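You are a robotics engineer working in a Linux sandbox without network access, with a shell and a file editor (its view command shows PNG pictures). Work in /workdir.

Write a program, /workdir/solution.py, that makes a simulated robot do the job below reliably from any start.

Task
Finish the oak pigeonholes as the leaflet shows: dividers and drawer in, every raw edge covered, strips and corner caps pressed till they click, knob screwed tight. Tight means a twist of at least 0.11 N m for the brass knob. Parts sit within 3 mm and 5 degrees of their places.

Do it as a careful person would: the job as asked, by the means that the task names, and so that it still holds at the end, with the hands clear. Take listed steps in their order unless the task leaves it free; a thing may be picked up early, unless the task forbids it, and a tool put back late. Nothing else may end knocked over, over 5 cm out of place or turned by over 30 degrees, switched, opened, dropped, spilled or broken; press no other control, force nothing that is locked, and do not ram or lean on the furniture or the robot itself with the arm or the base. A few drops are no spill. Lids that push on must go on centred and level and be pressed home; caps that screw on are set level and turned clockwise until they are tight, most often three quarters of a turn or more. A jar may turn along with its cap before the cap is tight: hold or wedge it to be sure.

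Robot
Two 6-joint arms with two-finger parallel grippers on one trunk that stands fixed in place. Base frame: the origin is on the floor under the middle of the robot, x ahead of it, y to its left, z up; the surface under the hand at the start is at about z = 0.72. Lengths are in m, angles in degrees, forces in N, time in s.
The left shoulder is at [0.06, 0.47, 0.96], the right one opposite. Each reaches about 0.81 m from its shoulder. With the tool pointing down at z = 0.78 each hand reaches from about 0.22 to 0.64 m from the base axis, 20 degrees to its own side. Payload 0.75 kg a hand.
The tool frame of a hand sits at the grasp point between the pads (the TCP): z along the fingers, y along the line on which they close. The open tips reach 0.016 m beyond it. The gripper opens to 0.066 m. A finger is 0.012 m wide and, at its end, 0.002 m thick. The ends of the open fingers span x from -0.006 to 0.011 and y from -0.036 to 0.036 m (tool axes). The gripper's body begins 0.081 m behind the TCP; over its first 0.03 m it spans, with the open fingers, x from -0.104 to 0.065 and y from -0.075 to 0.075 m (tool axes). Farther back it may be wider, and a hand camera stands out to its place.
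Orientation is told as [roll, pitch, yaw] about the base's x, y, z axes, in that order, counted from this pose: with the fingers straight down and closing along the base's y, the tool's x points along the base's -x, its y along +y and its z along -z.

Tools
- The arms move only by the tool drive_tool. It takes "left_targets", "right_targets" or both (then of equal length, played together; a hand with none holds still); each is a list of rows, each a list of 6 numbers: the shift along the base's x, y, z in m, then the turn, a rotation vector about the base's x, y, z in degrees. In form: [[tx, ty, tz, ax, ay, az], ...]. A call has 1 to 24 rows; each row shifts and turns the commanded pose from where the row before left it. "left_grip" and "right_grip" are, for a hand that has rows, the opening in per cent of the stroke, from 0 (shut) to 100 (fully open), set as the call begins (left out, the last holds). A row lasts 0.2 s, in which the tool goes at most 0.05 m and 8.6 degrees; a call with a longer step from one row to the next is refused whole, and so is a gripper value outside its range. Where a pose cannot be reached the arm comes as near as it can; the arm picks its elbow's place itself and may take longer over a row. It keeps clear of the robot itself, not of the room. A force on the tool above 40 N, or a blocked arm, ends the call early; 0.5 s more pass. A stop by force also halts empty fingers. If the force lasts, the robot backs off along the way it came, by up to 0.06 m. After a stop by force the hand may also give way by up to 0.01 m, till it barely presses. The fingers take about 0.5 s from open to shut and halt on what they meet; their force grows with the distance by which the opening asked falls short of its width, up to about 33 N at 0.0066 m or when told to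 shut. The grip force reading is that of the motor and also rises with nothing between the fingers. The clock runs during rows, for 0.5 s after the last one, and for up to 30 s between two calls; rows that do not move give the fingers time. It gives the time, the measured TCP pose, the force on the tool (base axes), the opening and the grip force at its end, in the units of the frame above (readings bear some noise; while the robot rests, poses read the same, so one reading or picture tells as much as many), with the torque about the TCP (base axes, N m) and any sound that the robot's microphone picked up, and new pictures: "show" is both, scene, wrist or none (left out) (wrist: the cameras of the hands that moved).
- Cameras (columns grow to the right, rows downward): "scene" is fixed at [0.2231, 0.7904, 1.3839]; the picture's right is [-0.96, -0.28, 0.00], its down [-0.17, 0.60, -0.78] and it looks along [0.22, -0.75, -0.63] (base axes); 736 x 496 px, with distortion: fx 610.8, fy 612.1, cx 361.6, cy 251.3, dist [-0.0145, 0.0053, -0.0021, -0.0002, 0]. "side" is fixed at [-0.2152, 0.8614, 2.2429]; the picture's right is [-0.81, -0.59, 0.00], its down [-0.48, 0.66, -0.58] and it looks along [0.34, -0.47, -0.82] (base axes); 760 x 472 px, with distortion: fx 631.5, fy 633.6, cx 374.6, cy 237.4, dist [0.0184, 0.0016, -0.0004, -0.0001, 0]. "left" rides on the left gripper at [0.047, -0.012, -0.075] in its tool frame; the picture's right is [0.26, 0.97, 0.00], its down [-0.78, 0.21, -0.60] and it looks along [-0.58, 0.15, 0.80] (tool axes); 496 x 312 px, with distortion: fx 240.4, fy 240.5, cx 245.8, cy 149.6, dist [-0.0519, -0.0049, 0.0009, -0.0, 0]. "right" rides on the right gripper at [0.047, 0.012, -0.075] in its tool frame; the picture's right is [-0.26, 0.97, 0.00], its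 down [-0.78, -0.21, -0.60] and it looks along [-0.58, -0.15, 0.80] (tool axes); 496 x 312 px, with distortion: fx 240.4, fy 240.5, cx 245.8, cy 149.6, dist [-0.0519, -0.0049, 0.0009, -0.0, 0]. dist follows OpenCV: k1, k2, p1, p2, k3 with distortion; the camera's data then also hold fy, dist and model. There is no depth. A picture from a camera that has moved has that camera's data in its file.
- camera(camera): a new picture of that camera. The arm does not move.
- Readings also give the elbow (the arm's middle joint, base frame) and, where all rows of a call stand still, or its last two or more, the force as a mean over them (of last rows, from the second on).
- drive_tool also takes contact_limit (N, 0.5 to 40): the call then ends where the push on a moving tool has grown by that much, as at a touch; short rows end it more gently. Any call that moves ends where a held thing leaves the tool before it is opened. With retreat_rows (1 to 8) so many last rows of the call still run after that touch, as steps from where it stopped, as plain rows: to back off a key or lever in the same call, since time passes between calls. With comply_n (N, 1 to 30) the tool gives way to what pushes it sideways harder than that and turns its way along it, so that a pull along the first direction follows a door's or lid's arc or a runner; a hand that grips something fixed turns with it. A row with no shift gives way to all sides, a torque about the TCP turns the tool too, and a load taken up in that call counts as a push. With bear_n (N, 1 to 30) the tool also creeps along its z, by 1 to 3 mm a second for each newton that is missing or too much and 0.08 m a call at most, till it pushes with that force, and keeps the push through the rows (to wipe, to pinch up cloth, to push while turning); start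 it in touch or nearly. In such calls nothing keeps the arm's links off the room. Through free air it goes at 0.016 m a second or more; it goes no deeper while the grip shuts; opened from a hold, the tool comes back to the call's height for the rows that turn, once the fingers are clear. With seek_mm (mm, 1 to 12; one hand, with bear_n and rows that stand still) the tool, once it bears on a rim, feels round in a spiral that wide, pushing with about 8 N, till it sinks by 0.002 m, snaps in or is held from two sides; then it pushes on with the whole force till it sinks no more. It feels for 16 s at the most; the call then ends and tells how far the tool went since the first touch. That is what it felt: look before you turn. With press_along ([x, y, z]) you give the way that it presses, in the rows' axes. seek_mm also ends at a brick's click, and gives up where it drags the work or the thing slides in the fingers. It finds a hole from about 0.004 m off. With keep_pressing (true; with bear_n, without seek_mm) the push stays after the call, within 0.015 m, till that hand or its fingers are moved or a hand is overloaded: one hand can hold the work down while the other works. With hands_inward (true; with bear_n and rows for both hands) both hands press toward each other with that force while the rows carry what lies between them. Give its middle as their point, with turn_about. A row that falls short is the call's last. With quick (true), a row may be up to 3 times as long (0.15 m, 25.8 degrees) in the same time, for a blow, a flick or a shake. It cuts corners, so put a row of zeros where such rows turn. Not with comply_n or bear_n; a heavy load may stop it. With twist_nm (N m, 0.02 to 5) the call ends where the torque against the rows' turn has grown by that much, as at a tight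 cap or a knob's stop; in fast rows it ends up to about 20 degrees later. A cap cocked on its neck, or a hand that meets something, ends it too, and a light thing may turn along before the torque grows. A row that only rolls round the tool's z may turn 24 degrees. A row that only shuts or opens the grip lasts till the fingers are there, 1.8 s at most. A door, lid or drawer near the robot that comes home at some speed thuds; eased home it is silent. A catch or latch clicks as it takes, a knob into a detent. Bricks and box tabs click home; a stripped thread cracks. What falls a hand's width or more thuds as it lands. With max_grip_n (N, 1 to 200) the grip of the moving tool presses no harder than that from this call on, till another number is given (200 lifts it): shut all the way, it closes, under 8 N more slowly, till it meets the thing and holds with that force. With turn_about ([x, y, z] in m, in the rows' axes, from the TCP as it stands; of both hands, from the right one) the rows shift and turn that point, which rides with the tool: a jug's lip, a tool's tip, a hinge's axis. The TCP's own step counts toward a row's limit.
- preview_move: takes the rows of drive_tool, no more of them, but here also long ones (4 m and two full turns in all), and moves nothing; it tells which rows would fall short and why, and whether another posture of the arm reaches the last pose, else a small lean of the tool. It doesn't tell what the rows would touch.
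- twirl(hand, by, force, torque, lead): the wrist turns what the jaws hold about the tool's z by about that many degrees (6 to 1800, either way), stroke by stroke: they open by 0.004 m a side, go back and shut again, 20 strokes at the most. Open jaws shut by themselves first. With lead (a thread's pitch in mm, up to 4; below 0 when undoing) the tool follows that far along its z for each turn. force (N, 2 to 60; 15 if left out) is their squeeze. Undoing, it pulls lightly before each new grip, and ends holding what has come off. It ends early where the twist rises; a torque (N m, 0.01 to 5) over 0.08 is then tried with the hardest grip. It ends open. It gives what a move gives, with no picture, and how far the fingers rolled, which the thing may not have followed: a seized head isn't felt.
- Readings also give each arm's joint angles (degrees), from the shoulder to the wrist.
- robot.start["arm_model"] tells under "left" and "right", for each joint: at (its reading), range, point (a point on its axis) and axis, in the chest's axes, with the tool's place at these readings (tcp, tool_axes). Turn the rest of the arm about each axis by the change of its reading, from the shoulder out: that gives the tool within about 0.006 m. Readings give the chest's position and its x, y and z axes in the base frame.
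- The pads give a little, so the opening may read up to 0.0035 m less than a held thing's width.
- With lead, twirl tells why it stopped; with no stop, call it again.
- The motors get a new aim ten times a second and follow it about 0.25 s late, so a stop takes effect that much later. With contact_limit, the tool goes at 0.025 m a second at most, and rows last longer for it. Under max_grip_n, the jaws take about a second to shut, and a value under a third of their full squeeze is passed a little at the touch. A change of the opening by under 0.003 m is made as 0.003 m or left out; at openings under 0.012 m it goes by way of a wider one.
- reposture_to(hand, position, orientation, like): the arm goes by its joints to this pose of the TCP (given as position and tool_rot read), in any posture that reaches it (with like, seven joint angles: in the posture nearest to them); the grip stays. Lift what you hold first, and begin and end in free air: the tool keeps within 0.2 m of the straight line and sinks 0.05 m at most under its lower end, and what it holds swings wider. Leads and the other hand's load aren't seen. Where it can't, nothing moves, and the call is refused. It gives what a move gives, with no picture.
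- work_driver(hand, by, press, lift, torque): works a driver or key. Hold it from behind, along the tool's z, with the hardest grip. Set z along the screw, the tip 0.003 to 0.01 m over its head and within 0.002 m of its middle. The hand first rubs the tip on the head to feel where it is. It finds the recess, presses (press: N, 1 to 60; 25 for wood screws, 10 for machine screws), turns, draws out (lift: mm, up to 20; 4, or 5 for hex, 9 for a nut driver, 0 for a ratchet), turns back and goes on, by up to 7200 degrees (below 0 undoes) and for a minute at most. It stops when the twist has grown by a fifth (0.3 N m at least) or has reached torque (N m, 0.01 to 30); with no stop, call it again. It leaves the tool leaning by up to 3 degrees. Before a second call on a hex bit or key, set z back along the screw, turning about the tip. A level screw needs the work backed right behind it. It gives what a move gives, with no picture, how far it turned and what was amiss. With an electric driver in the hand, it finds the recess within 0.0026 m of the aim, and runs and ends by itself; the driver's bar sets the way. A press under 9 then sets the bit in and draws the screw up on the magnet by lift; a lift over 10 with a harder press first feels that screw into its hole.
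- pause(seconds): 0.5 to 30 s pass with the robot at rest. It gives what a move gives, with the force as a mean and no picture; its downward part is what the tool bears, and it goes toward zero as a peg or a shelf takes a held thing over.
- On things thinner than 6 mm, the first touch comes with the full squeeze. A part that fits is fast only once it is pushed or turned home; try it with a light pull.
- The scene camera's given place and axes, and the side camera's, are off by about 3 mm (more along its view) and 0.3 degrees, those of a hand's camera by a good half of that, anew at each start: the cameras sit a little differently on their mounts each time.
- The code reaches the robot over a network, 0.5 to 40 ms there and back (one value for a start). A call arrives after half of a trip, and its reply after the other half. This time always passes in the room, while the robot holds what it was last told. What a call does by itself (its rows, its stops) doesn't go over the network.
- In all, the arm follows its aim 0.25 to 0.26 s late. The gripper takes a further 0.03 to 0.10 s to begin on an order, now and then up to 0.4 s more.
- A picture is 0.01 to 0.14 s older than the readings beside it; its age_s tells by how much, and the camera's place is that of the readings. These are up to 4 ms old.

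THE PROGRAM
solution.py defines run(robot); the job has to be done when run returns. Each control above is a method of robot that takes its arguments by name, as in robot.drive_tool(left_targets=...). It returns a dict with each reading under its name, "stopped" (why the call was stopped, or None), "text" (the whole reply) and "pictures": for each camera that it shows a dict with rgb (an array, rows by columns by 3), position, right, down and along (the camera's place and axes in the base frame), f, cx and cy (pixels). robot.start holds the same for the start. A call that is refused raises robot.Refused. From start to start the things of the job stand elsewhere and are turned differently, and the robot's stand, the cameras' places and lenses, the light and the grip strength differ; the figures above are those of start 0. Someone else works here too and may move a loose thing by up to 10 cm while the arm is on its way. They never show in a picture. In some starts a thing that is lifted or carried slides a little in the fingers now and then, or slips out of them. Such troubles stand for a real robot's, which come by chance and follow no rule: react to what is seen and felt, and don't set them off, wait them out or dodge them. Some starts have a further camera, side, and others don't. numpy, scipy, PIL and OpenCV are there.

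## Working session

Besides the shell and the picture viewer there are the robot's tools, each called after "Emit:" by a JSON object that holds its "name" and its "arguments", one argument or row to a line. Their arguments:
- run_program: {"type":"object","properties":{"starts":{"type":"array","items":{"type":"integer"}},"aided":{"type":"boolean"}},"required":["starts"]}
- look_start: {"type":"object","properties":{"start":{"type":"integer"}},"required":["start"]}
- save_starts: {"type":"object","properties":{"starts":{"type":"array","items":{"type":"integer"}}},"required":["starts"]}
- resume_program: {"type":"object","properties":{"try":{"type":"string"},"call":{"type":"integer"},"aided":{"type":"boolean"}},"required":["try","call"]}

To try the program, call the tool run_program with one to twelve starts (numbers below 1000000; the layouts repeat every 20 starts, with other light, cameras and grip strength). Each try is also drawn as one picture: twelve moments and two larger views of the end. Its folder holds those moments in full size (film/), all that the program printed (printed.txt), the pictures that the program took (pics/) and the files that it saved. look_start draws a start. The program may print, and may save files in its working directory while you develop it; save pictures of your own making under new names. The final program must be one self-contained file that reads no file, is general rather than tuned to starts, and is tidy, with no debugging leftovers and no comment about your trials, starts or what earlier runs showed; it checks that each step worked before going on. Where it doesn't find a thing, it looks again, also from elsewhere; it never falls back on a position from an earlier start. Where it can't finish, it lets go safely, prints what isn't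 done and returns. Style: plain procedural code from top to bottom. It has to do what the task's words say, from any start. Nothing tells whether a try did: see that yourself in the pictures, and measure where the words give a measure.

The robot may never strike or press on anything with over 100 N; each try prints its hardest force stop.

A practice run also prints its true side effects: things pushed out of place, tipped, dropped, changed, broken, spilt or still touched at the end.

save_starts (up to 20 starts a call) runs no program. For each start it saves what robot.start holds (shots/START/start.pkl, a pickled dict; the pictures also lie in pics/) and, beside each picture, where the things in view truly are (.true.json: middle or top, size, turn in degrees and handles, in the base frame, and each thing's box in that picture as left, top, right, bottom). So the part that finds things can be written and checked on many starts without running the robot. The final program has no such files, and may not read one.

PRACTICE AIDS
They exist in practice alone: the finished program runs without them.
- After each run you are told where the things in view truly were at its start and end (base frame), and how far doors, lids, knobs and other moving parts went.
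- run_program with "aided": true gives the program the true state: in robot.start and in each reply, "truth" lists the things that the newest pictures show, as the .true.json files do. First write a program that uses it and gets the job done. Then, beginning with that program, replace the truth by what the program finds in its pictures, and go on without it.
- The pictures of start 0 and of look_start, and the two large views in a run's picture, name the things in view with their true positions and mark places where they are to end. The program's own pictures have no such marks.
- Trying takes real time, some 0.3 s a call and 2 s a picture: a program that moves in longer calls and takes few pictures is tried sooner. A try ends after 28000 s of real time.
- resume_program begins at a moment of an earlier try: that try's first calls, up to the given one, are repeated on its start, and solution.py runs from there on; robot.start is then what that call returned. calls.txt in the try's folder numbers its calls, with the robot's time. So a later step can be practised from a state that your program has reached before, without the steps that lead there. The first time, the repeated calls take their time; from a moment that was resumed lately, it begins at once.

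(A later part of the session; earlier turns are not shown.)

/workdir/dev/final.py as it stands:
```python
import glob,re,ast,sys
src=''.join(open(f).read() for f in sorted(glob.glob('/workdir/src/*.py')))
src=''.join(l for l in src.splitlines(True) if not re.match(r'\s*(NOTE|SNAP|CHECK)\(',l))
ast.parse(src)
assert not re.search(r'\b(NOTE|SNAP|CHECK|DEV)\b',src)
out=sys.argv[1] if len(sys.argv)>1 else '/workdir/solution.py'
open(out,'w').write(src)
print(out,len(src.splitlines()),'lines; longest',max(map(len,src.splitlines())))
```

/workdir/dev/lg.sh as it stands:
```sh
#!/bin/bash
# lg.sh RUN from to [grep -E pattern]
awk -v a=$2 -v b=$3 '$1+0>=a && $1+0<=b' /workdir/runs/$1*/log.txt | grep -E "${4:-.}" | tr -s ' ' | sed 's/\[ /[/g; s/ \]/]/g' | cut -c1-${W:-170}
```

Emit:
{"name": "run_program", "arguments": {
  "starts": [125,28,29,69,100,102,103,105,106,107,108,109]
}}

```text
start 125: the program ran to its end; ended at 425 s after 254 calls; force stops 0; side effects: none; picture: runs/045_start125/film.png
truly, at the start (base frame, m): upright divider middle [0.503, 0.375, 0.768], turned -90.0 degrees; upright divider middle [0.503, 0.325, 0.768], turned -90.0 degrees; short divider middle [0.558, 0.275, 0.768], turned 0.0 degrees; short divider middle [0.448, 0.275, 0.768], turned 0.0 degrees; short divider middle [0.558, 0.225, 0.768], turned 0.0 degrees; little drawer middle [0.443, 0.21, 0.784], turned 0.0 degrees; corner cap middle [0.338, 0.375, 0.739], turned -90.0 degrees; corner cap middle [0.338, 0.333, 0.739], turned -90.0 degrees; corner cap middle [0.338, 0.291, 0.739], turned -90.0 degrees; corner cap middle [0.338, 0.249, 0.739], turned -90.0 degrees; long edge strip middle [0.448, -0.22, 0.747], turned 0.0 degrees; medium edge strip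 middle [0.398, -0.298, 0.747], turned -90.0 degrees; medium edge strip middle [0.398, -0.376, 0.747], turned -90.0 degrees; long edge strip middle [0.448, -0.259, 0.747], turned 0.0 degrees; medium edge strip middle [0.398, -0.337, 0.747], turned -90.0 degrees; medium edge strip middle [0.398, -0.415, 0.747], turned -90.0 degrees
truly, at the end (base frame, m): upright divider middle [0.453, 0.033, 0.786], turned -90.0 degrees; upright divider middle [0.453, -0.062, 0.786], turned 90.0 degrees; short divider middle [0.421, -0.014, 0.786], turned -90.0 degrees; short divider middle [0.485, 0.081, 0.786], turned -90.0 degrees; short divider middle [0.484, -0.11, 0.786], turned -90.0 degrees; little drawer middle [0.387, -0.013, 0.79], turned -90.0 degrees; corner cap middle [0.338, 0.375, 0.739], turned -90.0 degrees; corner cap middle [0.338, 0.333, 0.739], turned -90.0 degrees; corner cap middle [0.338, 0.291, 0.739], turned -90.0 degrees; corner cap middle [0.338, 0.249, 0.739], turned -90.0 degrees; long edge strip middle [0.448, -0.22, 0.747], turned 0.0 degrees; medium edge strip middle [0.398, -0.298, 0.747], turned -90.0 degrees; medium edge strip middle [0.398, -0.376, 0.747], turned -90.0 degrees; long edge strip middle [0.448, -0.259, 0.747], turned 0.0 degrees; medium edge strip middle [0.398, -0.337, 0.747], turned -90.0 degrees; medium edge strip middle [0.398, -0.415, 0.747], turned -90.0 degrees
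['left upright', 'right upright', 'middle divider', 'right divider', 'left divider', 'drawer']

start 28: the program ran to its end; ended at 459 s after 281 calls; force stops 0; side effects: none; picture: runs/045_start28/film.png
truly, at the start (base frame, m): upright divider middle [0.503, 0.375, 0.768], turned -90.0 degrees; upright divider middle [0.503, 0.325, 0.768], turned -90.0 degrees; short divider middle [0.558, 0.275, 0.768], turned 0.0 degrees; short divider middle [0.448, 0.275, 0.768], turned 0.0 degrees; short divider middle [0.558, 0.225, 0.768], turned 0.0 degrees; little drawer middle [0.443, 0.21, 0.784], turned 0.0 degrees; corner cap middle [0.338, 0.375, 0.739], turned -90.0 degrees; corner cap middle [0.338, 0.333, 0.739], turned -90.0 degrees; corner cap middle [0.338, 0.291, 0.739], turned -90.0 degrees; corner cap middle [0.338, 0.249, 0.739], turned -90.0 degrees; long edge strip middle [0.448, -0.22, 0.747], turned 0.0 degrees; medium edge strip middle [0.398, -0.298, 0.747], turned -90.0 degrees; medium edge strip middle [0.398, -0.376, 0.747], turned -90.0 degrees; long edge strip middle [0.448, -0.259, 0.747], turned 0.0 degrees; medium edge strip middle [0.398, -0.337, 0.747], turned -90.0 degrees; medium edge strip middle [0.398, -0.415, 0.747], turned -90.0 degrees
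truly, at the end (base frame, m): upright divider middle [0.453, 0.034, 0.786], turned -90.0 degrees; upright divider middle [0.452, -0.062, 0.786], turned 90.0 degrees; short divider middle [0.421, -0.014, 0.786], turned -90.0 degrees; short divider middle [0.485, 0.081, 0.786], turned -90.0 degrees; short divider middle [0.484, -0.11, 0.786], turned -90.0 degrees; little drawer middle [0.386, -0.014, 0.79], turned -90.0 degrees; corner cap middle [0.338, 0.375, 0.739], turned -90.0 degrees; corner cap middle [0.338, 0.333, 0.739], turned -90.0 degrees; corner cap middle [0.338, 0.291, 0.739], turned -90.0 degrees; corner cap middle [0.338, 0.249, 0.739], turned -90.0 degrees; long edge strip middle [0.448, -0.22, 0.747], turned 0.0 degrees; medium edge strip middle [0.398, -0.298, 0.747], turned -90.0 degrees; medium edge strip middle [0.398, -0.376, 0.747], turned -90.0 degrees; long edge strip middle [0.448, -0.259, 0.747], turned 0.0 degrees; medium edge strip middle [0.398, -0.337, 0.747], turned -90.0 degrees; medium edge strip middle [0.398, -0.415, 0.747], turned -90.0 degrees
['left upright', 'right upright', 'middle divider', 'right divider', 'left divider', 'drawer']

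start 29: the program ran to its end; ended at 511 s after 298 calls; force stops 0; side effects: none; picture: runs/045_start29/film.png
truly, at the start (base frame, m): upright divider middle [0.503, 0.375, 0.768], turned -90.0 degrees; upright divider middle [0.503, 0.325, 0.768], turned -90.0 degrees; short divider middle [0.558, 0.275, 0.768], turned 0.0 degrees; short divider middle [0.448, 0.275, 0.768], turned 0.0 degrees; short divider middle [0.558, 0.225, 0.768], turned 0.0 degrees; little drawer middle [0.443, 0.21, 0.784], turned 0.0 degrees; corner cap middle [0.338, 0.375, 0.739], turned -90.0 degrees; corner cap middle [0.338, 0.333, 0.739], turned -90.0 degrees; corner cap middle [0.338, 0.291, 0.739], turned -90.0 degrees; corner cap middle [0.338, 0.249, 0.739], turned -90.0 degrees; long edge strip middle [0.448, -0.22, 0.747], turned 0.0 degrees; medium edge strip middle [0.398, -0.298, 0.747], turned -90.0 degrees; medium edge strip middle [0.398, -0.376, 0.747], turned -90.0 degrees; long edge strip middle [0.448, -0.259, 0.747], turned 0.0 degrees; medium edge strip middle [0.398, -0.337, 0.747], turned -90.0 degrees; medium edge strip middle [0.398, -0.415, 0.747], turned -90.0 degrees
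truly, at the end (base frame, m): upright divider middle [0.453, 0.033, 0.786], turned -90.0 degrees; upright divider middle [0.452, -0.063, 0.786], turned 90.0 degrees; short divider middle [0.421, -0.015, 0.786], turned -90.0 degrees; short divider middle [0.485, 0.08, 0.786], turned -90.0 degrees; short divider middle [0.484, -0.11, 0.786], turned -90.0 degrees; little drawer middle [0.386, -0.015, 0.79], turned -90.0 degrees; corner cap middle [0.338, 0.375, 0.739], turned -90.0 degrees; corner cap middle [0.338, 0.333, 0.739], turned -90.0 degrees; corner cap middle [0.338, 0.291, 0.739], turned -90.0 degrees; corner cap middle [0.338, 0.249, 0.739], turned -90.0 degrees; long edge strip middle [0.448, -0.22, 0.747], turned 0.0 degrees; medium edge strip middle [0.398, -0.298, 0.747], turned -90.0 degrees; medium edge strip middle [0.398, -0.376, 0.747], turned -90.0 degrees; long edge strip middle [0.448, -0.259, 0.747], turned 0.0 degrees; medium edge strip middle [0.398, -0.337, 0.747], turned -90.0 degrees; medium edge strip middle [0.398, -0.415, 0.747], turned -90.0 degrees
['left upright', 'right upright', 'middle divider', 'right divider', 'left divider', 'drawer']

start 69: the program ran to its end; ended at 688 s after 392 calls; force stops 0; side effects: none; picture: runs/045_start69/film.png
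truly, at the start (base frame, m): upright divider middle [0.503, 0.375, 0.768], turned -90.0 degrees; upright divider middle [0.503, 0.325, 0.768], turned -90.0 degrees; short divider middle [0.558, 0.275, 0.768], turned 0.0 degrees; short divider middle [0.448, 0.275, 0.768], turned 0.0 degrees; short divider middle [0.558, 0.225, 0.768], turned 0.0 degrees; little drawer middle [0.443, 0.21, 0.784], turned 0.0 degrees; corner cap middle [0.338, 0.375, 0.739], turned -90.0 degrees; corner cap middle [0.338, 0.333, 0.739], turned -90.0 degrees; corner cap middle [0.338, 0.291, 0.739], turned -90.0 degrees; corner cap middle [0.338, 0.249, 0.739], turned -90.0 degrees; long edge strip middle [0.448, -0.22, 0.747], turned 0.0 degrees; medium edge strip middle [0.398, -0.298, 0.747], turned -90.0 degrees; medium edge strip middle [0.398, -0.376, 0.747], turned -90.0 degrees; long edge strip middle [0.448, -0.259, 0.747], turned 0.0 degrees; medium edge strip middle [0.398, -0.337, 0.747], turned -90.0 degrees; medium edge strip middle [0.398, -0.415, 0.747], turned -90.0 degrees
truly, at the end (base frame, m): upright divider middle [0.453, 0.033, 0.786], turned -90.0 degrees; upright divider middle [0.452, -0.063, 0.786], turned 90.0 degrees; short divider middle [0.421, -0.015, 0.786], turned -90.0 degrees; short divider middle [0.485, 0.08, 0.786], turned -90.0 degrees; short divider middle [0.484, -0.11, 0.786], turned -90.0 degrees; little drawer middle [0.387, -0.014, 0.79], turned -90.0 degrees; corner cap middle [0.338, 0.375, 0.739], turned -90.0 degrees; corner cap middle [0.338, 0.333, 0.739], turned -90.0 degrees; corner cap middle [0.338, 0.291, 0.739], turned -90.0 degrees; corner cap middle [0.338, 0.249, 0.739], turned -90.0 degrees; long edge strip middle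 [0.448, -0.22, 0.747], turned 0.0 degrees; medium edge strip middle [0.398, -0.298, 0.747], turned -90.0 degrees; medium edge strip middle [0.398, -0.376, 0.747], turned -90.0 degrees; long edge strip middle [0.448, -0.259, 0.747], turned 0.0 degrees; medium edge strip middle [0.398, -0.337, 0.747], turned -90.0 degrees; medium edge strip middle [0.398, -0.415, 0.747], turned -90.0 degrees
Looking for the left divider afresh, as the left divider doesn't go in.
['left upright', 'right upright', 'middle divider', 'right divider', 'left divider', 'drawer']

start 100: the program ran to its end; ended at 471 s after 286 calls; force stops 0; side effects: none; picture: runs/045_start100/film.png
truly, at the start (base frame, m): upright divider middle [0.503, 0.375, 0.768], turned -90.0 degrees; upright divider middle [0.503, 0.325, 0.768], turned -90.0 degrees; short divider middle [0.558, 0.275, 0.768], turned 0.0 degrees; short divider middle [0.448, 0.275, 0.768], turned 0.0 degrees; short divider middle [0.558, 0.225, 0.768], turned 0.0 degrees; little drawer middle [0.443, 0.21, 0.784], turned 0.0 degrees; corner cap middle [0.338, 0.375, 0.739], turned -90.0 degrees; corner cap middle [0.338, 0.333, 0.739], turned -90.0 degrees; corner cap middle [0.338, 0.291, 0.739], turned -90.0 degrees; corner cap middle [0.338, 0.249, 0.739], turned -90.0 degrees; long edge strip middle [0.448, -0.22, 0.747], turned 0.0 degrees; medium edge strip middle [0.398, -0.298, 0.747], turned -90.0 degrees; medium edge strip middle [0.398, -0.376, 0.747], turned -90.0 degrees; long edge strip middle [0.448, -0.259, 0.747], turned 0.0 degrees; medium edge strip middle [0.398, -0.337, 0.747], turned -90.0 degrees; medium edge strip middle [0.398, -0.415, 0.747], turned -90.0 degrees
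truly, at the end (base frame, m): upright divider middle [0.452, 0.034, 0.786], turned -90.0 degrees; upright divider middle [0.452, -0.062, 0.786], turned 90.0 degrees; short divider middle [0.42, -0.013, 0.786], turned -90.0 degrees; short divider middle [0.485, 0.081, 0.786], turned -90.0 degrees; short divider middle [0.484, -0.109, 0.786], turned -90.0 degrees; little drawer middle [0.386, -0.013, 0.79], turned -90.0 degrees; corner cap middle [0.338, 0.375, 0.739], turned -90.0 degrees; corner cap middle [0.338, 0.333, 0.739], turned -90.0 degrees; corner cap middle [0.338, 0.291, 0.739], turned -90.0 degrees; corner cap middle [0.338, 0.249, 0.739], turned -90.0 degrees; long edge strip middle [0.448, -0.22, 0.747], turned 0.0 degrees; medium edge strip middle [0.398, -0.298, 0.747], turned -90.0 degrees; medium edge strip middle [0.398, -0.376, 0.747], turned -90.0 degrees; long edge strip middle [0.448, -0.259, 0.747], turned 0.0 degrees; medium edge strip middle [0.398, -0.337, 0.747], turned -90.0 degrees; medium edge strip middle [0.398, -0.415, 0.747], turned -90.0 degrees
['left upright', 'right upright', 'middle divider', 'right divider', 'left divider', 'drawer']

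start 102: the program ran to its end; ended at 47 s after 22 calls; force stops 0; side effects: none; picture: runs/045_start102/film.png
truly, at the start (base frame, m): upright divider middle [0.503, 0.375, 0.768], turned -90.0 degrees; upright divider middle [0.503, 0.325, 0.768], turned -90.0 degrees; short divider middle [0.558, 0.275, 0.768], turned 0.0 degrees; short divider middle [0.448, 0.275, 0.768], turned 0.0 degrees; short divider middle [0.558, 0.225, 0.768], turned 0.0 degrees; little drawer middle [0.443, 0.21, 0.784], turned 0.0 degrees; corner cap middle [0.338, 0.375, 0.739], turned -90.0 degrees; corner cap middle [0.338, 0.333, 0.739], turned -90.0 degrees; corner cap middle [0.338, 0.291, 0.739], turned -90.0 degrees; corner cap middle [0.338, 0.249, 0.739], turned -90.0 degrees; long edge strip middle [0.448, -0.22, 0.747], turned 0.0 degrees; medium edge strip middle [0.398, -0.298, 0.747], turned -90.0 degrees; medium edge strip middle [0.398, -0.376, 0.747], turned -90.0 degrees; long edge strip middle [0.448, -0.259, 0.747], turned 0.0 degrees; medium edge strip middle [0.398, -0.337, 0.747], turned -90.0 degrees; medium edge strip middle [0.398, -0.415, 0.747], turned -90.0 degrees
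truly, at the end (base frame, m): upright divider middle [0.503, 0.375, 0.768], turned -90.0 degrees; upright divider middle [0.503, 0.325, 0.768], turned -90.0 degrees; short divider middle [0.558, 0.275, 0.768], turned 0.0 degrees; short divider middle [0.448, 0.275, 0.768], turned 0.0 degrees; short divider middle [0.558, 0.225, 0.768], turned 0.0 degrees; little drawer middle [0.443, 0.21, 0.784], turned 0.0 degrees; corner cap middle [0.338, 0.375, 0.739], turned -90.0 degrees; corner cap middle [0.338, 0.333, 0.739], turned -90.0 degrees; corner cap middle [0.338, 0.291, 0.739], turned -90.0 degrees; corner cap middle [0.338, 0.249, 0.739], turned -90.0 degrees; long edge strip middle [0.448, -0.22, 0.747], turned 0.0 degrees; medium edge strip middle [0.398, -0.298, 0.747], turned -90.0 degrees; medium edge strip middle [0.398, -0.376, 0.747], turned -90.0 degrees; long edge strip middle [0.448, -0.259, 0.747], turned 0.0 degrees; medium edge strip middle [0.398, -0.337, 0.747], turned -90.0 degrees; medium edge strip middle [0.398, -0.415, 0.747], turned -90.0 degrees
["seat"], 100) @ inv(arm["grasp"]))
    ~~~~~~^^^^^^^^^^^^^^^^^^^^^^^^^^^^^^^^^^^^^^^^^^^^^^^^^^^^^^^^^^
  File "solution.py", line 1478, in travel
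    raise Trouble(f"the {arm['hand']} hand doesn't get to {np.round(target[:3, 3])}")
<run_path>.Trouble: the left hand doesn't get to [-20. 250. 192.]

[]

start 103: the program ran to its end; ended at 606 s after 354 calls; force stops 0; side effects: none; picture: runs/045_start103/film.png
truly, at the start (base frame, m): upright divider middle [0.503, 0.375, 0.768], turned -90.0 degrees; upright divider middle [0.503, 0.325, 0.768], turned -90.0 degrees; short divider middle [0.558, 0.275, 0.768], turned 0.0 degrees; short divider middle [0.448, 0.275, 0.768], turned 0.0 degrees; short divider middle [0.558, 0.225, 0.768], turned 0.0 degrees; little drawer middle [0.443, 0.21, 0.784], turned 0.0 degrees; corner cap middle [0.338, 0.375, 0.739], turned -90.0 degrees; corner cap middle [0.338, 0.333, 0.739], turned -90.0 degrees; corner cap middle [0.338, 0.291, 0.739], turned -90.0 degrees; corner cap middle [0.338, 0.249, 0.739], turned -90.0 degrees; long edge strip middle [0.448, -0.22, 0.747], turned 0.0 degrees; medium edge strip middle [0.398, -0.298, 0.747], turned -90.0 degrees; medium edge strip middle [0.398, -0.376, 0.747], turned -90.0 degrees; long edge strip middle [0.448, -0.259, 0.747], turned 0.0 degrees; medium edge strip middle [0.398, -0.337, 0.747], turned -90.0 degrees; medium edge strip middle [0.398, -0.415, 0.747], turned -90.0 degrees
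truly, at the end (base frame, m): upright divider middle [0.453, 0.032, 0.786], turned -90.0 degrees; upright divider middle [0.453, -0.063, 0.786], turned 90.0 degrees; short divider middle [0.421, -0.015, 0.786], turned -90.0 degrees; short divider middle [0.485, 0.08, 0.786], turned 91.0 degrees; short divider middle [0.484, -0.111, 0.786], turned -90.0 degrees; little drawer middle [0.387, -0.015, 0.79], turned -91.0 degrees; corner cap middle [0.338, 0.375, 0.739], turned -90.0 degrees; corner cap middle [0.338, 0.333, 0.739], turned -90.0 degrees; corner cap middle [0.338, 0.291, 0.739], turned -90.0 degrees; corner cap middle [0.338, 0.249, 0.739], turned -90.0 degrees; long edge strip middle [0.448, -0.22, 0.747], turned 0.0 degrees; medium edge strip middle [0.398, -0.298, 0.747], turned -90.0 degrees; medium edge strip middle [0.398, -0.376, 0.747], turned -90.0 degrees; long edge strip middle [0.448, -0.259, 0.747], turned 0.0 degrees; medium edge strip middle [0.398, -0.337, 0.747], turned -90.0 degrees; medium edge strip middle [0.398, -0.415, 0.747], turned -90.0 degrees
['left upright', 'right upright', 'middle divider', 'right divider', 'left divider', 'drawer']

start 105: the program ran to its end; ended at 45 s after 22 calls; force stops 0; side effects: none; picture: runs/045_start105/film.png
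truly, at the start (base frame, m): upright divider middle [0.503, 0.375, 0.768], turned -90.0 degrees; upright divider middle [0.503, 0.325, 0.768], turned -90.0 degrees; short divider middle [0.558, 0.275, 0.768], turned 0.0 degrees; short divider middle [0.448, 0.275, 0.768], turned 0.0 degrees; short divider middle [0.558, 0.225, 0.768], turned 0.0 degrees; little drawer middle [0.443, 0.21, 0.784], turned 0.0 degrees; corner cap middle [0.338, 0.375, 0.739], turned -90.0 degrees; corner cap middle [0.338, 0.333, 0.739], turned -90.0 degrees; corner cap middle [0.338, 0.291, 0.739], turned -90.0 degrees; corner cap middle [0.338, 0.249, 0.739], turned -90.0 degrees; long edge strip middle [0.448, -0.22, 0.747], turned 0.0 degrees; medium edge strip middle [0.398, -0.298, 0.747], turned -90.0 degrees; medium edge strip middle [0.398, -0.376, 0.747], turned -90.0 degrees; long edge strip middle [0.448, -0.259, 0.747], turned 0.0 degrees; medium edge strip middle [0.398, -0.337, 0.747], turned -90.0 degrees; medium edge strip middle [0.398, -0.415, 0.747], turned -90.0 degrees
truly, at the end (base frame, m): upright divider middle [0.503, 0.375, 0.768], turned -90.0 degrees; upright divider middle [0.503, 0.325, 0.768], turned -90.0 degrees; short divider middle [0.558, 0.275, 0.768], turned 0.0 degrees; short divider middle [0.448, 0.275, 0.768], turned 0.0 degrees; short divider middle [0.558, 0.225, 0.768], turned 0.0 degrees; little drawer middle [0.443, 0.21, 0.784], turned 0.0 degrees; corner cap middle [0.338, 0.375, 0.739], turned -90.0 degrees; corner cap middle [0.338, 0.333, 0.739], turned -90.0 degrees; corner cap middle [0.338, 0.291, 0.739], turned -90.0 degrees; corner cap middle [0.338, 0.249, 0.739], turned -90.0 degrees; long edge strip middle [0.448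, -0.22, 0.747], turned 0.0 degrees; medium edge strip middle [0.398, -0.298, 0.747], turned -90.0 degrees; medium edge strip middle [0.398, -0.376, 0.747], turned -90.0 degrees; long edge strip middle [0.448, -0.259, 0.747], turned 0.0 degrees; medium edge strip middle [0.398, -0.337, 0.747], turned -90.0 degrees; medium edge strip middle [0.398, -0.415, 0.747], turned -90.0 degrees
["seat"], 100) @ inv(arm["grasp"]))
    ~~~~~~^^^^^^^^^^^^^^^^^^^^^^^^^^^^^^^^^^^^^^^^^^^^^^^^^^^^^^^^^^
  File "solution.py", line 1478, in travel
    raise Trouble(f"the {arm['hand']} hand doesn't get to {np.round(target[:3, 3])}")
<run_path>.Trouble: the left hand doesn't get to [-58. 205. 192.]

[]

start 106: the program ran to its end; ended at 552 s after 318 calls; force stops 0; side effects: none; picture: runs/045_start106/film.png
truly, at the start (base frame, m): upright divider middle [0.503, 0.375, 0.768], turned -90.0 degrees; upright divider middle [0.503, 0.325, 0.768], turned -90.0 degrees; short divider middle [0.558, 0.275, 0.768], turned 0.0 degrees; short divider middle [0.448, 0.275, 0.768], turned 0.0 degrees; short divider middle [0.558, 0.225, 0.768], turned 0.0 degrees; little drawer middle [0.443, 0.21, 0.784], turned 0.0 degrees; corner cap middle [0.338, 0.375, 0.739], turned -90.0 degrees; corner cap middle [0.338, 0.333, 0.739], turned -90.0 degrees; corner cap middle [0.338, 0.291, 0.739], turned -90.0 degrees; corner cap middle [0.338, 0.249, 0.739], turned -90.0 degrees; long edge strip middle [0.448, -0.22, 0.747], turned 0.0 degrees; medium edge strip middle [0.398, -0.298, 0.747], turned -90.0 degrees; medium edge strip middle [0.398, -0.376, 0.747], turned -90.0 degrees; long edge strip middle [0.448, -0.259, 0.747], turned 0.0 degrees; medium edge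 strip middle [0.398, -0.337, 0.747], turned -90.0 degrees; medium edge strip middle [0.398, -0.415, 0.747], turned -90.0 degrees
truly, at the end (base frame, m): upright divider middle [0.452, 0.034, 0.786], turned -90.0 degrees; upright divider middle [0.452, -0.062, 0.786], turned 90.0 degrees; short divider middle [0.42, -0.013, 0.786], turned -90.0 degrees; short divider middle [0.485, 0.081, 0.786], turned -90.0 degrees; short divider middle [0.484, -0.11, 0.786], turned -90.0 degrees; little drawer middle [0.386, -0.014, 0.79], turned -90.0 degrees; corner cap middle [0.338, 0.375, 0.739], turned -90.0 degrees; corner cap middle [0.338, 0.333, 0.739], turned -90.0 degrees; corner cap middle [0.338, 0.291, 0.739], turned -90.0 degrees; corner cap middle [0.338, 0.249, 0.739], turned -90.0 degrees; long edge strip middle [0.448, -0.22, 0.747], turned 0.0 degrees; medium edge strip middle [0.398, -0.298, 0.747], turned -90.0 degrees; medium edge strip middle [0.398, -0.376, 0.747], turned -90.0 degrees; long edge strip middle [0.448, -0.259, 0.747], turned 0.0 degrees; medium edge strip middle [0.398, -0.337, 0.747], turned -90.0 degrees; medium edge strip middle [0.398, -0.415, 0.747], turned -90.0 degrees
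['left upright', 'right upright', 'middle divider', 'right divider', 'left divider', 'drawer']

start 107: the program ran to its end; ended at 509 s after 303 calls; force stops 0; side effects: none; picture: runs/045_start107/film.png
truly, at the start (base frame, m): upright divider middle [0.503, 0.375, 0.768], turned -90.0 degrees; upright divider middle [0.503, 0.325, 0.768], turned -90.0 degrees; short divider middle [0.558, 0.275, 0.768], turned 0.0 degrees; short divider middle [0.448, 0.275, 0.768], turned 0.0 degrees; short divider middle [0.558, 0.225, 0.768], turned 0.0 degrees; little drawer middle [0.443, 0.21, 0.784], turned 0.0 degrees; corner cap middle [0.338, 0.375, 0.739], turned -90.0 degrees; corner cap middle [0.338, 0.333, 0.739], turned -90.0 degrees; corner cap middle [0.338, 0.291, 0.739], turned -90.0 degrees; corner cap middle [0.338, 0.249, 0.739], turned -90.0 degrees; long edge strip middle [0.448, -0.22, 0.747], turned 0.0 degrees; medium edge strip middle [0.398, -0.298, 0.747], turned -90.0 degrees; medium edge strip middle [0.398, -0.376, 0.747], turned -90.0 degrees; long edge strip middle [0.448, -0.259, 0.747], turned 0.0 degrees; medium edge strip middle [0.398, -0.337, 0.747], turned -90.0 degrees; medium edge strip middle [0.398, -0.415, 0.747], turned -90.0 degrees
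truly, at the end (base frame, m): upright divider middle [0.452, 0.032, 0.786], turned -90.0 degrees; upright divider middle [0.452, -0.064, 0.786], turned 90.0 degrees; short divider middle [0.42, -0.015, 0.786], turned -90.0 degrees; short divider middle [0.484, 0.079, 0.786], turned -90.0 degrees; short divider middle [0.484, -0.111, 0.786], turned -90.0 degrees; little drawer middle [0.386, -0.015, 0.79], turned -90.0 degrees; corner cap middle [0.338, 0.375, 0.739], turned -90.0 degrees; corner cap middle [0.338, 0.333, 0.739], turned -90.0 degrees; corner cap middle [0.338, 0.291, 0.739], turned -90.0 degrees; corner cap middle [0.338, 0.249, 0.739], turned -90.0 degrees; long edge strip middle [0.448, -0.22, 0.747], turned 0.0 degrees; medium edge strip middle [0.398, -0.298, 0.747], turned -90.0 degrees; medium edge strip middle [0.398, -0.376, 0.747], turned -90.0 degrees; long edge strip middle [0.448, -0.259, 0.747], turned 0.0 degrees; medium edge strip middle [0.398, -0.337, 0.747], turned -90.0 degrees; medium edge strip middle [0.398, -0.415, 0.747], turned -90.0 degrees
['left upright', 'right upright', 'middle divider', 'right divider', 'left divider', 'drawer']

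start 108: the program ran to its end; ended at 525 s after 310 calls; force stops 0; side effects: none; picture: runs/045_start108/film.png
truly, at the start (base frame, m): upright divider middle [0.503, 0.375, 0.768], turned -90.0 degrees; upright divider middle [0.503, 0.325, 0.768], turned -90.0 degrees; short divider middle [0.558, 0.275, 0.768], turned 0.0 degrees; short divider middle [0.448, 0.275, 0.768], turned 0.0 degrees; short divider middle [0.558, 0.225, 0.768], turned 0.0 degrees; little drawer middle [0.443, 0.21, 0.784], turned 0.0 degrees; corner cap middle [0.338, 0.375, 0.739], turned -90.0 degrees; corner cap middle [0.338, 0.333, 0.739], turned -90.0 degrees; corner cap middle [0.338, 0.291, 0.739], turned -90.0 degrees; corner cap middle [0.338, 0.249, 0.739], turned -90.0 degrees; long edge strip middle [0.448, -0.22, 0.747], turned 0.0 degrees; medium edge strip middle [0.398, -0.298, 0.747], turned -90.0 degrees; medium edge strip middle [0.398, -0.376, 0.747], turned -90.0 degrees; long edge strip middle [0.448, -0.259, 0.747], turned 0.0 degrees; medium edge strip middle [0.398, -0.337, 0.747], turned -90.0 degrees; medium edge strip middle [0.398, -0.415, 0.747], turned -90.0 degrees
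truly, at the end (base frame, m): upright divider middle [0.453, 0.033, 0.786], turned -90.0 degrees; upright divider middle [0.452, -0.062, 0.786], turned 90.0 degrees; short divider middle [0.42, -0.014, 0.786], turned -90.0 degrees; short divider middle [0.485, 0.08, 0.786], turned -90.0 degrees; short divider middle [0.484, -0.11, 0.786], turned -90.0 degrees; little drawer middle [0.387, -0.016, 0.79], turned -90.0 degrees; corner cap middle [0.338, 0.375, 0.739], turned -90.0 degrees; corner cap middle [0.338, 0.333, 0.739], turned -90.0 degrees; corner cap middle [0.338, 0.291, 0.739], turned -90.0 degrees; corner cap middle [0.338, 0.249, 0.739], turned -90.0 degrees; long edge strip middle [0.448, -0.22, 0.747], turned 0.0 degrees; medium edge strip middle [0.398, -0.298, 0.747], turned -90.0 degrees; medium edge strip middle [0.398, -0.376, 0.747], turned -90.0 degrees; long edge strip middle [0.448, -0.259, 0.747], turned 0.0 degrees; medium edge strip middle [0.398, -0.337, 0.747], turned -90.0 degrees; medium edge strip middle [0.398, -0.415, 0.747], turned -90.0 degrees
['left upright', 'right upright', 'middle divider', 'right divider', 'left divider', 'drawer']

start 109: the program ran to its end; ended at 486 s after 294 calls; force stops 0; side effects: none; picture: runs/045_start109/film.png
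truly, at the start (base frame, m): upright divider middle [0.503, 0.375, 0.768], turned -90.0 degrees; upright divider middle [0.503, 0.325, 0.768], turned -90.0 degrees; short divider middle [0.558, 0.275, 0.768], turned 0.0 degrees; short divider middle [0.448, 0.275, 0.768], turned 0.0 degrees; short divider middle [0.558, 0.225, 0.768], turned 0.0 degrees; little drawer middle [0.443, 0.21, 0.784], turned 0.0 degrees; corner cap middle [0.338, 0.375, 0.739], turned -90.0 degrees; corner cap middle [0.338, 0.333, 0.739], turned -90.0 degrees; corner cap middle [0.338, 0.291, 0.739], turned -90.0 degrees; corner cap middle [0.338, 0.249, 0.739], turned -90.0 degrees; long edge strip middle [0.448, -0.22, 0.747], turned 0.0 degrees; medium edge strip middle [0.398, -0.298, 0.747], turned -90.0 degrees; medium edge strip middle [0.398, -0.376, 0.747], turned -90.0 degrees; long edge strip middle [0.448, -0.259, 0.747], turned 0.0 degrees; medium edge strip middle [0.398, -0.337, 0.747], turned -90.0 degrees; medium edge strip middle [0.398, -0.415, 0.747], turned -90.0 degrees
truly, at the end (base frame, m): upright divider middle [0.452, 0.034, 0.786], turned -90.0 degrees; upright divider middle [0.452, -0.062, 0.786], turned 90.0 degrees; short divider middle [0.421, -0.015, 0.786], turned -90.0 degrees; short divider middle [0.485, 0.081, 0.786], turned -90.0 degrees; short divider middle [0.484, -0.11, 0.786], turned -90.0 degrees; little drawer middle [0.386, -0.014, 0.79], turned -90.0 degrees; corner cap middle [0.338, 0.375, 0.739], turned -90.0 degrees; corner cap middle [0.338, 0.333, 0.739], turned -90.0 degrees; corner cap middle [0.338, 0.291, 0.739], turned -90.0 degrees; corner cap middle [0.338, 0.249, 0.739], turned -90.0 degrees; long edge strip middle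 [0.448, -0.22, 0.747], turned 0.0 degrees; medium edge strip middle [0.398, -0.298, 0.747], turned -90.0 degrees; medium edge strip middle [0.398, -0.376, 0.747], turned -90.0 degrees; long edge strip middle [0.448, -0.259, 0.747], turned 0.0 degrees; medium edge strip middle [0.398, -0.337, 0.747], turned -90.0 degrees; medium edge strip middle [0.398, -0.415, 0.747], turned -90.0 degrees
['left upright', 'right upright', 'middle divider', 'right divider', 'left divider', 'drawer']
```

```bash
cd /workdir; python3 dev/final.py; for s in 125 28 29 69 100 102 103 105 106 107 108 109; do echo "== $s"; grep -E "PLAN BACK|PLAN drawer|CHECK (found|displaced|failed)|TROUBLE|grip drawer" runs/045_start$s/log.txt | tr -s ' ' | cut -c1-170; done
```

```text
/workdir/solution.py 2220 lines; longest 120
== 125
201 PLAN drawer left 0.41 [ 0. 0. -26.45] [ 0.26 0. -0.97] ('left', True)
209 grip drawer 52.0 of 54 [-0.65 2.26 -0.26 0.05 0.03 0.44]
== 28
244 PLAN drawer left 0.49 [ 0. 0. -26.45] [ 0.26 0. -0.97] ('left', True)
252 grip drawer 51.8 of 54 [-0.6 -0.24 -0.52 -0.14 -0.21 0.05]
== 29
262 PLAN drawer left 0.63 [ -0. 0. -25.95] [ 0.34 0. -0.94] ('left', True)
270 grip drawer 52.4 of 54 [ 0.68 0.5 -0.7 -0.11 0.41 0.3 ]
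== 69
64 == CHECK found drawer clock 112.9 real 189 cpu 18
64 PLAN BACK left 0.16 28 68.0 [ 0. 0. -1.]
72 grip drawer 51.9 of 54 [ 0.7 0.68 -0.41 0.23 0.06 -0.32]
304 TROUBLE the left divider doesn't go in
316 == CHECK found left divider clock 559.4 real 1061 cpu 56
356 PLAN drawer left 0.62 [ -0. 0. -25.95] [ 0.34 0. -0.94] ('left', True)
364 grip drawer 52.2 of 54 [-0.37 0.1 0.57 0.08 0.26 -0.01]
== 100
249 PLAN drawer left 0.47 [ 0. 0. -26.45] [ 0.26 0. -0.97] ('left', True)
257 grip drawer 52.0 of 54 [-0.91 -0.45 -0.24 -0.14 0.25 -0.22]
== 102
14 == CHECK found drawer clock 28.0 real 47 cpu 11
18 == CHECK found drawer clock 37.4 real 61 cpu 15
22 == CHECK found drawer clock 47.0 real 78 cpu 18
== 103
14 == CHECK found drawer clock 28.0 real 49 cpu 12
22 grip drawer 51.8 of 54 [-0.25 -1.73 -0.19 -0.04 0.29 -0.12]
32 == CHECK displaced clock 59.6 real 95 cpu 15
92 == CHECK found drawer clock 161.7 real 289 cpu 28
92 PLAN BACK left 1.4 13 63 [ 0. 0. -1.]
100 grip drawer 53.3 of 54 [-0.36 0.1 -1.29 0.29 0.24 -0.07]
318 PLAN drawer left 0.62 [ -0. 0. -25.95] [ 0.34 0. -0.94] ('left', True)
326 grip drawer 52.1 of 54 [ 0.72 0.58 -0.64 -0.12 -0.5 0.3 ]
== 105
14 == CHECK found drawer clock 26.5 real 38 cpu 10
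18 == CHECK found drawer clock 35.7 real 49 cpu 13
22 == CHECK found drawer clock 44.9 real 62 cpu 17
== 106
18 grip drawer 52.0 of 54 [-0.55 0.46 -0.4 0.3 0.12 -0.21]
28 == CHECK displaced clock 49.8 real 81 cpu 11
90 == CHECK found drawer clock 153.6 real 283 cpu 25
90 PLAN BACK left 0.16 28 68.0 [ 0. 0. -1.]
94 == CHECK found drawer clock 163.5 real 299 cpu 29
94 PLAN BACK left 0.16 28 68.0 [ 0. 0. -1.]
98 == CHECK found drawer clock 173.4 real 315 cpu 33
98 PLAN BACK left 0.16 28 68.0 [ 0. 0. -1.]
102 == CHECK found drawer clock 183.3 real 329 cpu 37
102 PLAN BACK left 0.16 28 68.0 [ 0. 0. -1.]
110 grip drawer 52.0 of 54 [-2.11 2.16 -2.47 0.55 0.61 0.18]
279 PLAN drawer left 0.51 [ 0. 0. -26.45] [ 0.26 0. -0.97] ('left', True)
283 == CHECK found drawer clock 492.1 real 916 cpu 67
283 PLAN drawer left 1.86 [ 0. 0. -10.95] [ 0.34 0. -0.94] ('left', True)
291 grip drawer 53.6 of 54 [-1.14 -0.87 0.58 -0.28 -0.31 -0.13]
== 107
251 grip drawer 51.8 of 54 [-0.91 -1.41 0.02 0.01 0.17 -0.43]
261 == CHECK displaced clock 439.8 real 806 cpu 44
261 PLAN drawer left 0.5 [ 0. 0. -26.45] [ 0.26 0. -0.97] ('left', True)
265 == CHECK found drawer clock 446.4 real 819 cpu 49
265 PLAN drawer left 1.28 [ 0. 0. -18.45] [ 0.26 0. -0.97] ('left', True)
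273 grip drawer 53.5 of 54 [-0.18 1.52 -0.05 -0.13 -0.27 -0.21]
== 108
260 grip drawer 51.5 of 54 [-1.43 -1.57 -0.38 -0.26 0.03 -0.15]
270 == CHECK displaced clock 458.8 real 832 cpu 56
270 PLAN drawer left 0.5 [ 0. 0. -26.45] [ 0.26 0. -0.97] ('left', True)
274 == CHECK found drawer clock 465.3 real 845 cpu 60
274 PLAN drawer left 1.87 [ 0. 0. -10.95] [ 0.34 0. -0.94] ('left', True)
281 grip drawer 53.5 of 54 [ 0.75 -0.23 -0.54 0.23 -0.06 -0.02]
== 109
230 grip drawer 51.8 of 54 [ 1.21 0.7 -0.98 0.02 0.37 0.1 ]
240 == CHECK displaced clock 401.7 real 752 cpu 43
240 PLAN drawer left 0.62 [ -0. 0. -25.95] [ 0.34 0. -0.94] ('left', True)
244 == CHECK found drawer clock 408.2 real 764 cpu 47
244 PLAN drawer left 0.64 [ -0. 0. -25.95] [ 0.34 0. -0.94] ('left', True)
252 grip drawer 52.1 of 54 [ 0.76 0.3 -0.45 -0.03 0.17 -0.11]
```

```bash
cd /workdir; W=200 dev/lg.sh 045_start102 0 100 | tail -40; cat src/f_move.py
```

```text
18 search drawer [-9.81 224.75 91.99 -0. 0.05 179.97] 72 75
18 search drawer [70.03 96.06 92. 0. 0. 90.88] 0 0
18 search drawer [75.47 98.08 92.03 0.01 -0. -89.73] 28 40
18 search drawer [93.44 268.1 92.02 0. -0.01 -0.01] 13 58
18 search drawer [94.03 268.08 92.02 -0.01 -0. 179.8] 13 57
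18 search drawer [-27.31 349.06 92.02 0. -0. -0.12] 32 66
18 search drawer [-27.36 349.08 92.01 0. 0. -179.86] 27 90
18 search drawer [-24.91 222.67 92. 0. 0. 88.65] 0 39
18 search drawer [-21.28 222.29 92.01 0. -0.01 -89.92] 32 66
18 == CHECK found drawer clock 37.4 real 61 cpu 15
19 move left [1.86 -1.3 1.62 -0.18 -0.5 -0.13]
20 hand left [0.16 0.06 -0.24 -0.02 0.01 0.05] 649 667 
20 see drawer [-0.11 0.03 0.04 -0.01 -0.01 -0.06] 30 93
21 move left [0.91 0.68 -1.3 -0.16 0.08 0.53]
22 hand left [0.17 -0.14 0.11 -0. -0.04 0.03] 667 683 
22 search drawer [-9.8 224.88 91.97 -0.02 -0. -0.06] 82 88
22 search drawer [-9.8 224.88 91.98 -0.03 -0. -0.06] 82 88
22 search drawer [-9.79 224.79 91.98 -0. 0.06 179.91] 71 75
22 search drawer [65.37 96.72 92. -0. 0. 89.61] 12 18
22 search drawer [65.35 96.76 92. -0. -0. -90.53] 11 43
22 search drawer [65.43 103.07 91.99 0. -0. 90.02] 11 18
22 search drawer [65.51 103.81 91.98 0. 0.01 -89.74] 10 41
22 search drawer [90.29 268.32 92.01 -0.01 -0. 0.23] 13 57
22 search drawer [90.53 266.03 92. -0.01 -0.04 179.09] 12 58
22 search drawer [65.39 112.13 91.99 0. -0. 90.27] 10 42
22 search drawer [65.47 112.07 91.99 -0. 0. -89.74] 9 56
22 == CHECK found drawer clock 47.0 real 78 cpu 18
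22 FAILED Traceback (most recent call last):
 File "solution.py", line 2367, in run
 if s in EARLY: MOVE(cell,*EARLY[s])
 ~~~~^^^^^^^^^^^^^^^^
 File "solution.py", line 2362, in MOVE
 stand_down(cell,arm,D,plan); travel(cell,arm,PARKED[arm['hand']])
 ~~~~~~~~~~^^^^^^^^^^^^^^^^^
 File "solution.py", line 1966, in stand_down
 travel(cell, arm, raised(plan["seat"], 100) @ inv(arm["grasp"]))
 ~~~~~~^^^^^^^^^^^^^^^^^^^^^^^^^^^^^^^^^^^^^^^^^^^^^^^^^^^^^^^^^^
 File "solution.py", line 1478, in travel
 raise Trouble(f"the {arm['hand']} hand doesn't get to {np.round(target[:3, 3])}")
<run_path>.Trouble: the left hand doesn't get to [-20. 250. 192.]


# ---------------------------------------------------------------- moving

JOINT_STRIDE = 13.0


def shifted(T, step):
    """The pose after a shift and a turn about its own origin, both in the parent's axes."""
    out = from_step(np.asarray(step, float))
    out[:3, :3] = out[:3, :3] @ T[:3, :3]
    out[:3, 3] += T[:3, 3]
    return out


def between(start, end, stride, turn):
    """Poses along the straight way, at most a stride (mm) and a turn (degrees) apart."""
    way = gap(end, start)
    count = max(1, int(np.ceil(max(np.linalg.norm(way[:3]) / stride, np.linalg.norm(way[3:]) / turn))))
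    return [shifted(start, way * (i + 1) / count) for i in range(count)]


def send(cell, arm, aims, **options):
    """Commands these poses (base frame) row by row; gives the reply."""
    rows, last = [], arm["aim"]
    for aim in aims:
        for T in between(last, aim, 49, 8.5):
            rows.append((gap(T, last) * (1e-3, 1e-3, 1e-3, 1, 1, 1)).tolist())
            last = T
    if "grip" in options:
        options[arm["hand"] + "_grip"] = float(np.clip(options.pop("grip") / 0.66, 0, 100))
    for first in range(0, len(rows), 24):
        reply = cell["robot"].drive_tool(**{arm["hand"] + "_targets": rows[first:first + 24]}, **options)
        take_readings(cell, reply)
        if reply["stopped"]:
            break
    arm["aim"] = last
    if reply["stopped"] or "out of reach" in reply["text"]:
        arm["slack"] = np.zeros(6)
        rest_aim(arm, 1.0)
    if arm["held"] and ("left the tool" in (reply["stopped"] or "") or arm["width"] < 1.0):
        name, arm["held"] = arm["held"], None
        raise Slipped(f"the {name} slipped out of the {arm['hand']} hand")
    if reply["stopped"] and "twist_nm" not in options:
        raise Trouble(f"the {arm['hand']} hand was stopped: {reply['stopped']}")
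    return reply


def rest_aim(arm, trust):
    """Draws the remembered aim toward the one that explains where the free arm has come to rest."""
    arm["aim"] = shifted(arm["aim"], trust * gap(aim_for(arm["geometry"], arm["joints"], arm["slack"]), arm["aim"]))


def joint_path(arm, targets, stride, turn, start=None):
    """Joint readings along straight lines through the targets, and the number of each one's target."""
    T = tool_pose(arm) if start is None else start
    path, legs = [joints_for(arm, T, arm["joints"])[0]], [0]
    low, high = arm["geometry"]["range"].T
    for leg, target in enumerate(targets):
        steps = between(T, target, stride, turn)
        for i, T in enumerate(steps):
            joints, miss = joints_for(arm, T, path[-1])
            straight = joints[2] < 22 or joints[4] < 11
            if miss > 0.1 or straight or np.any(joints < low + 2) or np.any(joints > high - 2):
                raise Trouble(f"the {arm['hand']} arm can't reach {np.round(target[:3, 3])}")
            count = int(np.abs(joints - path[-1]).max() / JOINT_STRIDE) + 2
            path.extend(np.linspace(path[-1], joints, count)[1:])
            legs.extend(np.linspace(legs[-1], leg + (i + 1) / len(steps), count)[1:])
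    return path, legs


def follow(cell, arm, path, forces, point, **options):
    """Leads the joints along a path in spite of droop and friction, while a point of the tool pushes with forces."""
    aims, last = [], path[0]
    for joints, force in zip(path[1:], forces[1:]):
        T, J, _ = forward(arm["geometry"], joints)
        force = force @ arm["base"][:3, :3]
        load = SOFTNESS * (np.degrees(force @ J[:3]) + np.cross(T[:3, :3] @ point, force) @ J[3:]) / 1000
        turning = np.abs(joints + load - last) > 0.06
        arm["slack"] = np.where(turning, np.sign(joints + load - last), arm["slack"])
        last = np.where(turning, joints + load, last)
        aims.append(aim_for(arm["geometry"], joints, arm["slack"], load))
    return send(cell, arm, aims + aims[-1:], **options)


def move(cell, arm, *targets, stride=35.0, turn=7.0, **options):
    """Takes the tool through free air by these true poses of the kit's frame."""
    path, _ = joint_path(arm, targets, stride, turn)
    reply = follow(cell, arm, path, np.zeros((len(path), 3)), TIP, **options)
    rest_aim(arm, 0.6)
    arm["target"], arm["force"] = None, np.zeros(3)
    NOTE("move", arm["hand"], gap(tool_pose(arm), targets[-1]))
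    return reply


def bear(cell, arm, *steps, point=TIP, stride=2.5, turn=1.0, **options):
    """Works in touch with things: each step is a pose to go toward and a force (N) to push with there."""
    targets, forces = zip(*steps)
    path, legs = joint_path(arm, targets, stride, turn, arm["target"])
    forces = np.array([arm["force"], *forces], float)
    forces = np.array([np.interp(legs, np.arange(len(forces)), column) for column in forces.T]).T
    arm["target"], arm["force"] = targets[-1], forces[-1]
    return follow(cell, arm, path, forces, point, **options)


def set_grip(cell, arm, width, **options):
    return send(cell, arm, [arm["aim"]], grip=width, **options)


def picture_from(cell, arm):
    reply = send(cell, arm, [arm["aim"]], show="wrist")
    return hand_view(arm, reply["pictures"][arm["hand"]])


def tool_at(point, yaw, lean=0.0):
    """The tool's pose with its fingertips at this point; a positive lean points them along the yaw's direction."""
    return pose(*point, yaw, -lean) @ DOWN @ pose(*-TIP)
```

```bash
cd /workdir; grep -h "see drawer" runs/045_*/log.txt /dev/null | tr -s ' ' | awk '{f=$(NF-1); s=$NF; if (s>=12) printf "%.2f\n", f/s}' | sort -n | awk '{b=int($1*20); c[b]++} END {for(i=0;i<=20;i++) printf "%.2f %d\n", i/20, c[i]}'; grep "see drawer" runs/04[1345]_*/log.txt | tr -s ' ' | awk '{f=$(NF-1); s=$NF; if (s>=12 && f/s<0.6) print $0, f/s}' | cut -c1-150; ls runs/045_start102 runs/045_start102/pics
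```

```text
0.00 3
0.05 3
0.10 1
0.15 0
0.20 0
0.25 1
0.30 4
0.35 2
0.40 3
0.45 1
0.50 1
0.55 2
0.60 1
0.65 6
0.70 6
0.75 10
0.80 11
0.85 6
0.90 9
0.95 5
1.00 32
runs/041_start80/log.txt:290 see drawer [ 2.38 -0.27 -0.07 -0.06 0.04 -2.05] 69 116 0.594828
runs/041_start81/log.txt:269 see drawer [ 0.72 1.53 0.01 -0.01 0.02 -0.49] 48 82 0.585366
runs/041_start81/log.txt:647 see drawer [-0.31 0.51 0.04 0. -0. -0. ] 17 29 0.586207
runs/041_start82/log.txt:251 see drawer [ 0.69 1.35 0.02 -0.01 0.01 -0.72] 45 83 0.542169
runs/041_start84/log.txt:319 see drawer [ 0.18 -0.18 -0.05 -0. -0.01 -1.27] 64 110 0.581818
runs/041_start85/log.txt:249 see drawer [ 0.89 0.58 -0.05 -0.07 0.06 -0.22] 55 92 0.597826
runs/041_start85/log.txt:652 see drawer [-0.26 0.4 0.02 0. -0.01 0.76] 12 22 0.545455
runs/041_start86/log.txt:294 see drawer [ 0.37 0.57 0.04 0.04 -0.01 -0.65] 57 103 0.553398
runs/041_start87/log.txt:641 see drawer [-0.26 1.5 0.11 0.01 0.01 0.34] 25 43 0.581395
runs/041_start88/log.txt:281 see drawer [ 4.04 -1.34 0.06 0.01 -0.05 0.41] 39 80 0.4875
runs/041_start88/log.txt:325 see drawer [ 0.61 0.33 0.1 0.04 -0. -0.74] 60 111 0.540541
runs/043_start102/log.txt:260 see drawer [ 0.5 0.76 0.01 0.02 -0.01 -0.87] 46 88 0.522727
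runs/043_start103/log.txt:173 see drawer [ 0.19 -0.43 -0.01 -0.05 0.01 1.26] 19 39 0.487179
runs/043_start103/log.txt:292 see drawer [ 1.3 -0.5 -0. 0.01 -0.01 -1.18] 54 94 0.574468
runs/043_start104/log.txt:284 see drawer [ 0.46 0.4 0.05 0.03 -0. -0.2 ] 63 115 0.547826
runs/043_start105/log.txt:265 see drawer [ 0.37 0.51 0. -0.01 0.01 -0.7 ] 32 83 0.385542
runs/043_start105/log.txt:312 see drawer [ 0.32 0.78 0.02 0.02 -0. -0.66] 54 101 0.534653
runs/043_start111/log.txt:310 see drawer [ 0.36 0.22 -0.01 0. 0. -0.91] 56 100 0.56
runs/043_start111/log.txt:643 see drawer [-0.53 0.91 0.58 -0.01 0.05 -1.16] 64 108 0.592593
runs/043_start112/log.txt:180 see drawer [-0.47 -5.5 0.01 -0. -0. -0.2 ] 22 85 0.258824
runs/045_start102/log.txt:12 see drawer [ 0.15 -0.21 0.04 0. -0.01 -0.05] 46 109 0.422018
runs/045_start102/log.txt:16 see drawer [-0.08 -0.06 0.05 -0. -0. -0.12] 32 93 0.344086
runs/045_start102/log.txt:20 see drawer [-0.11 0.03 0.04 -0.01 -0.01 -0.06] 30 93 0.322581
runs/045_start103/log.txt:12 see drawer [-0.61 1.54 -0. -0. -0. 0.84] 3 75 0.04
runs/045_start103/log.txt:89 see drawer [-0.91 0.21 -0. 0. 0. 0.24] 1 20 0.05
runs/045_start103/log.txt:94 see drawer [-0.19 0.22 0.02 0.01 0.01 0.19] 48 81 0.592593
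runs/045_start105/log.txt:12 see drawer [-0.02 -0.16 0.04 -0. 0. 0.14] 31 96 0.322917
runs/045_start105/log.txt:16 see drawer [-0.13 -0.08 0.04 -0.01 -0.01 0.11] 33 95 0.347368
runs/045_start105/log.txt:20 see drawer [-0.18 -0.1 0.05 -0.01 -0.01 0.04] 32 95 0.336842
runs/045_start106/log.txt:87 see drawer [ 0.51 0.3 0.01 0. 0. -0.28] 2 19 0.105263
runs/045_start106/log.txt:92 see drawer [-0.55 0.05 0.03 -0. -0.01 0.76] 24 60 0.4
runs/045_start106/log.txt:96 see drawer [-0.19 0.13 0.02 -0. -0.01 0.48] 22 59 0.372881
runs/045_start106/log.txt:100 see drawer [-0.25 0.04 0.09 0. -0.02 0.2 ] 26 60 0.433333
runs/045_start106/log.txt:104 see drawer [-0.39 0.01 0.17 -0. -0. 0.09] 40 73 0.547945
runs/045_start106/log.txt:106 see drawer [-0. -0.03 0.2 0. -0.04 -0.23] 36 68 0.529412
runs/045_start106/log.txt:281 see drawer [ 1.55 1.72 0.02 0. -0. -0.77] 2 90 0.0222222
runs/045_start107/log.txt:263 see drawer [ 2.45 -1.85 0.02 0. 0. 0.43] 3 90 0.0333333
runs/045_start108/log.txt:272 see drawer [ 0.56 7.29 0.04 0.01 -0. -0.25] 26 101 0.257426
runs/045_start109/log.txt:242 see drawer [-2.33 1.64 -0.02 0. 0.01 0.15] 4 88 0.0454545
runs/045_start69/log.txt:61 see drawer [-0.26 0.09 -0. 0. 0. 0.05] 1 18 0.0555556
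runs/045_start69/log.txt:66 see drawer [-0.1 0.01 0.06 0.01 -0.01 0.32] 46 95 0.484211
runs/045_start102:
calls.txt
film
film.png
log.txt
pics
printed.txt
replies.pkl
solution.py
states.pkl

runs/045_start102/pics:
000_left.json
000_left.png
000_right.json
000_right.png
000_scene.json
000_scene.png
000_side.json
000_side.png
005_left.json
005_left.png
008_left.json
008_left.png
011_right.json
011_right.png
013_right.json
013_right.png
016_left.json
016_left.png
018_left.json
018_left.png
021_left.json
021_left.png
023_left.json
023_left.png
026_left.json
026_left.png
028_left.json
028_left.png
```

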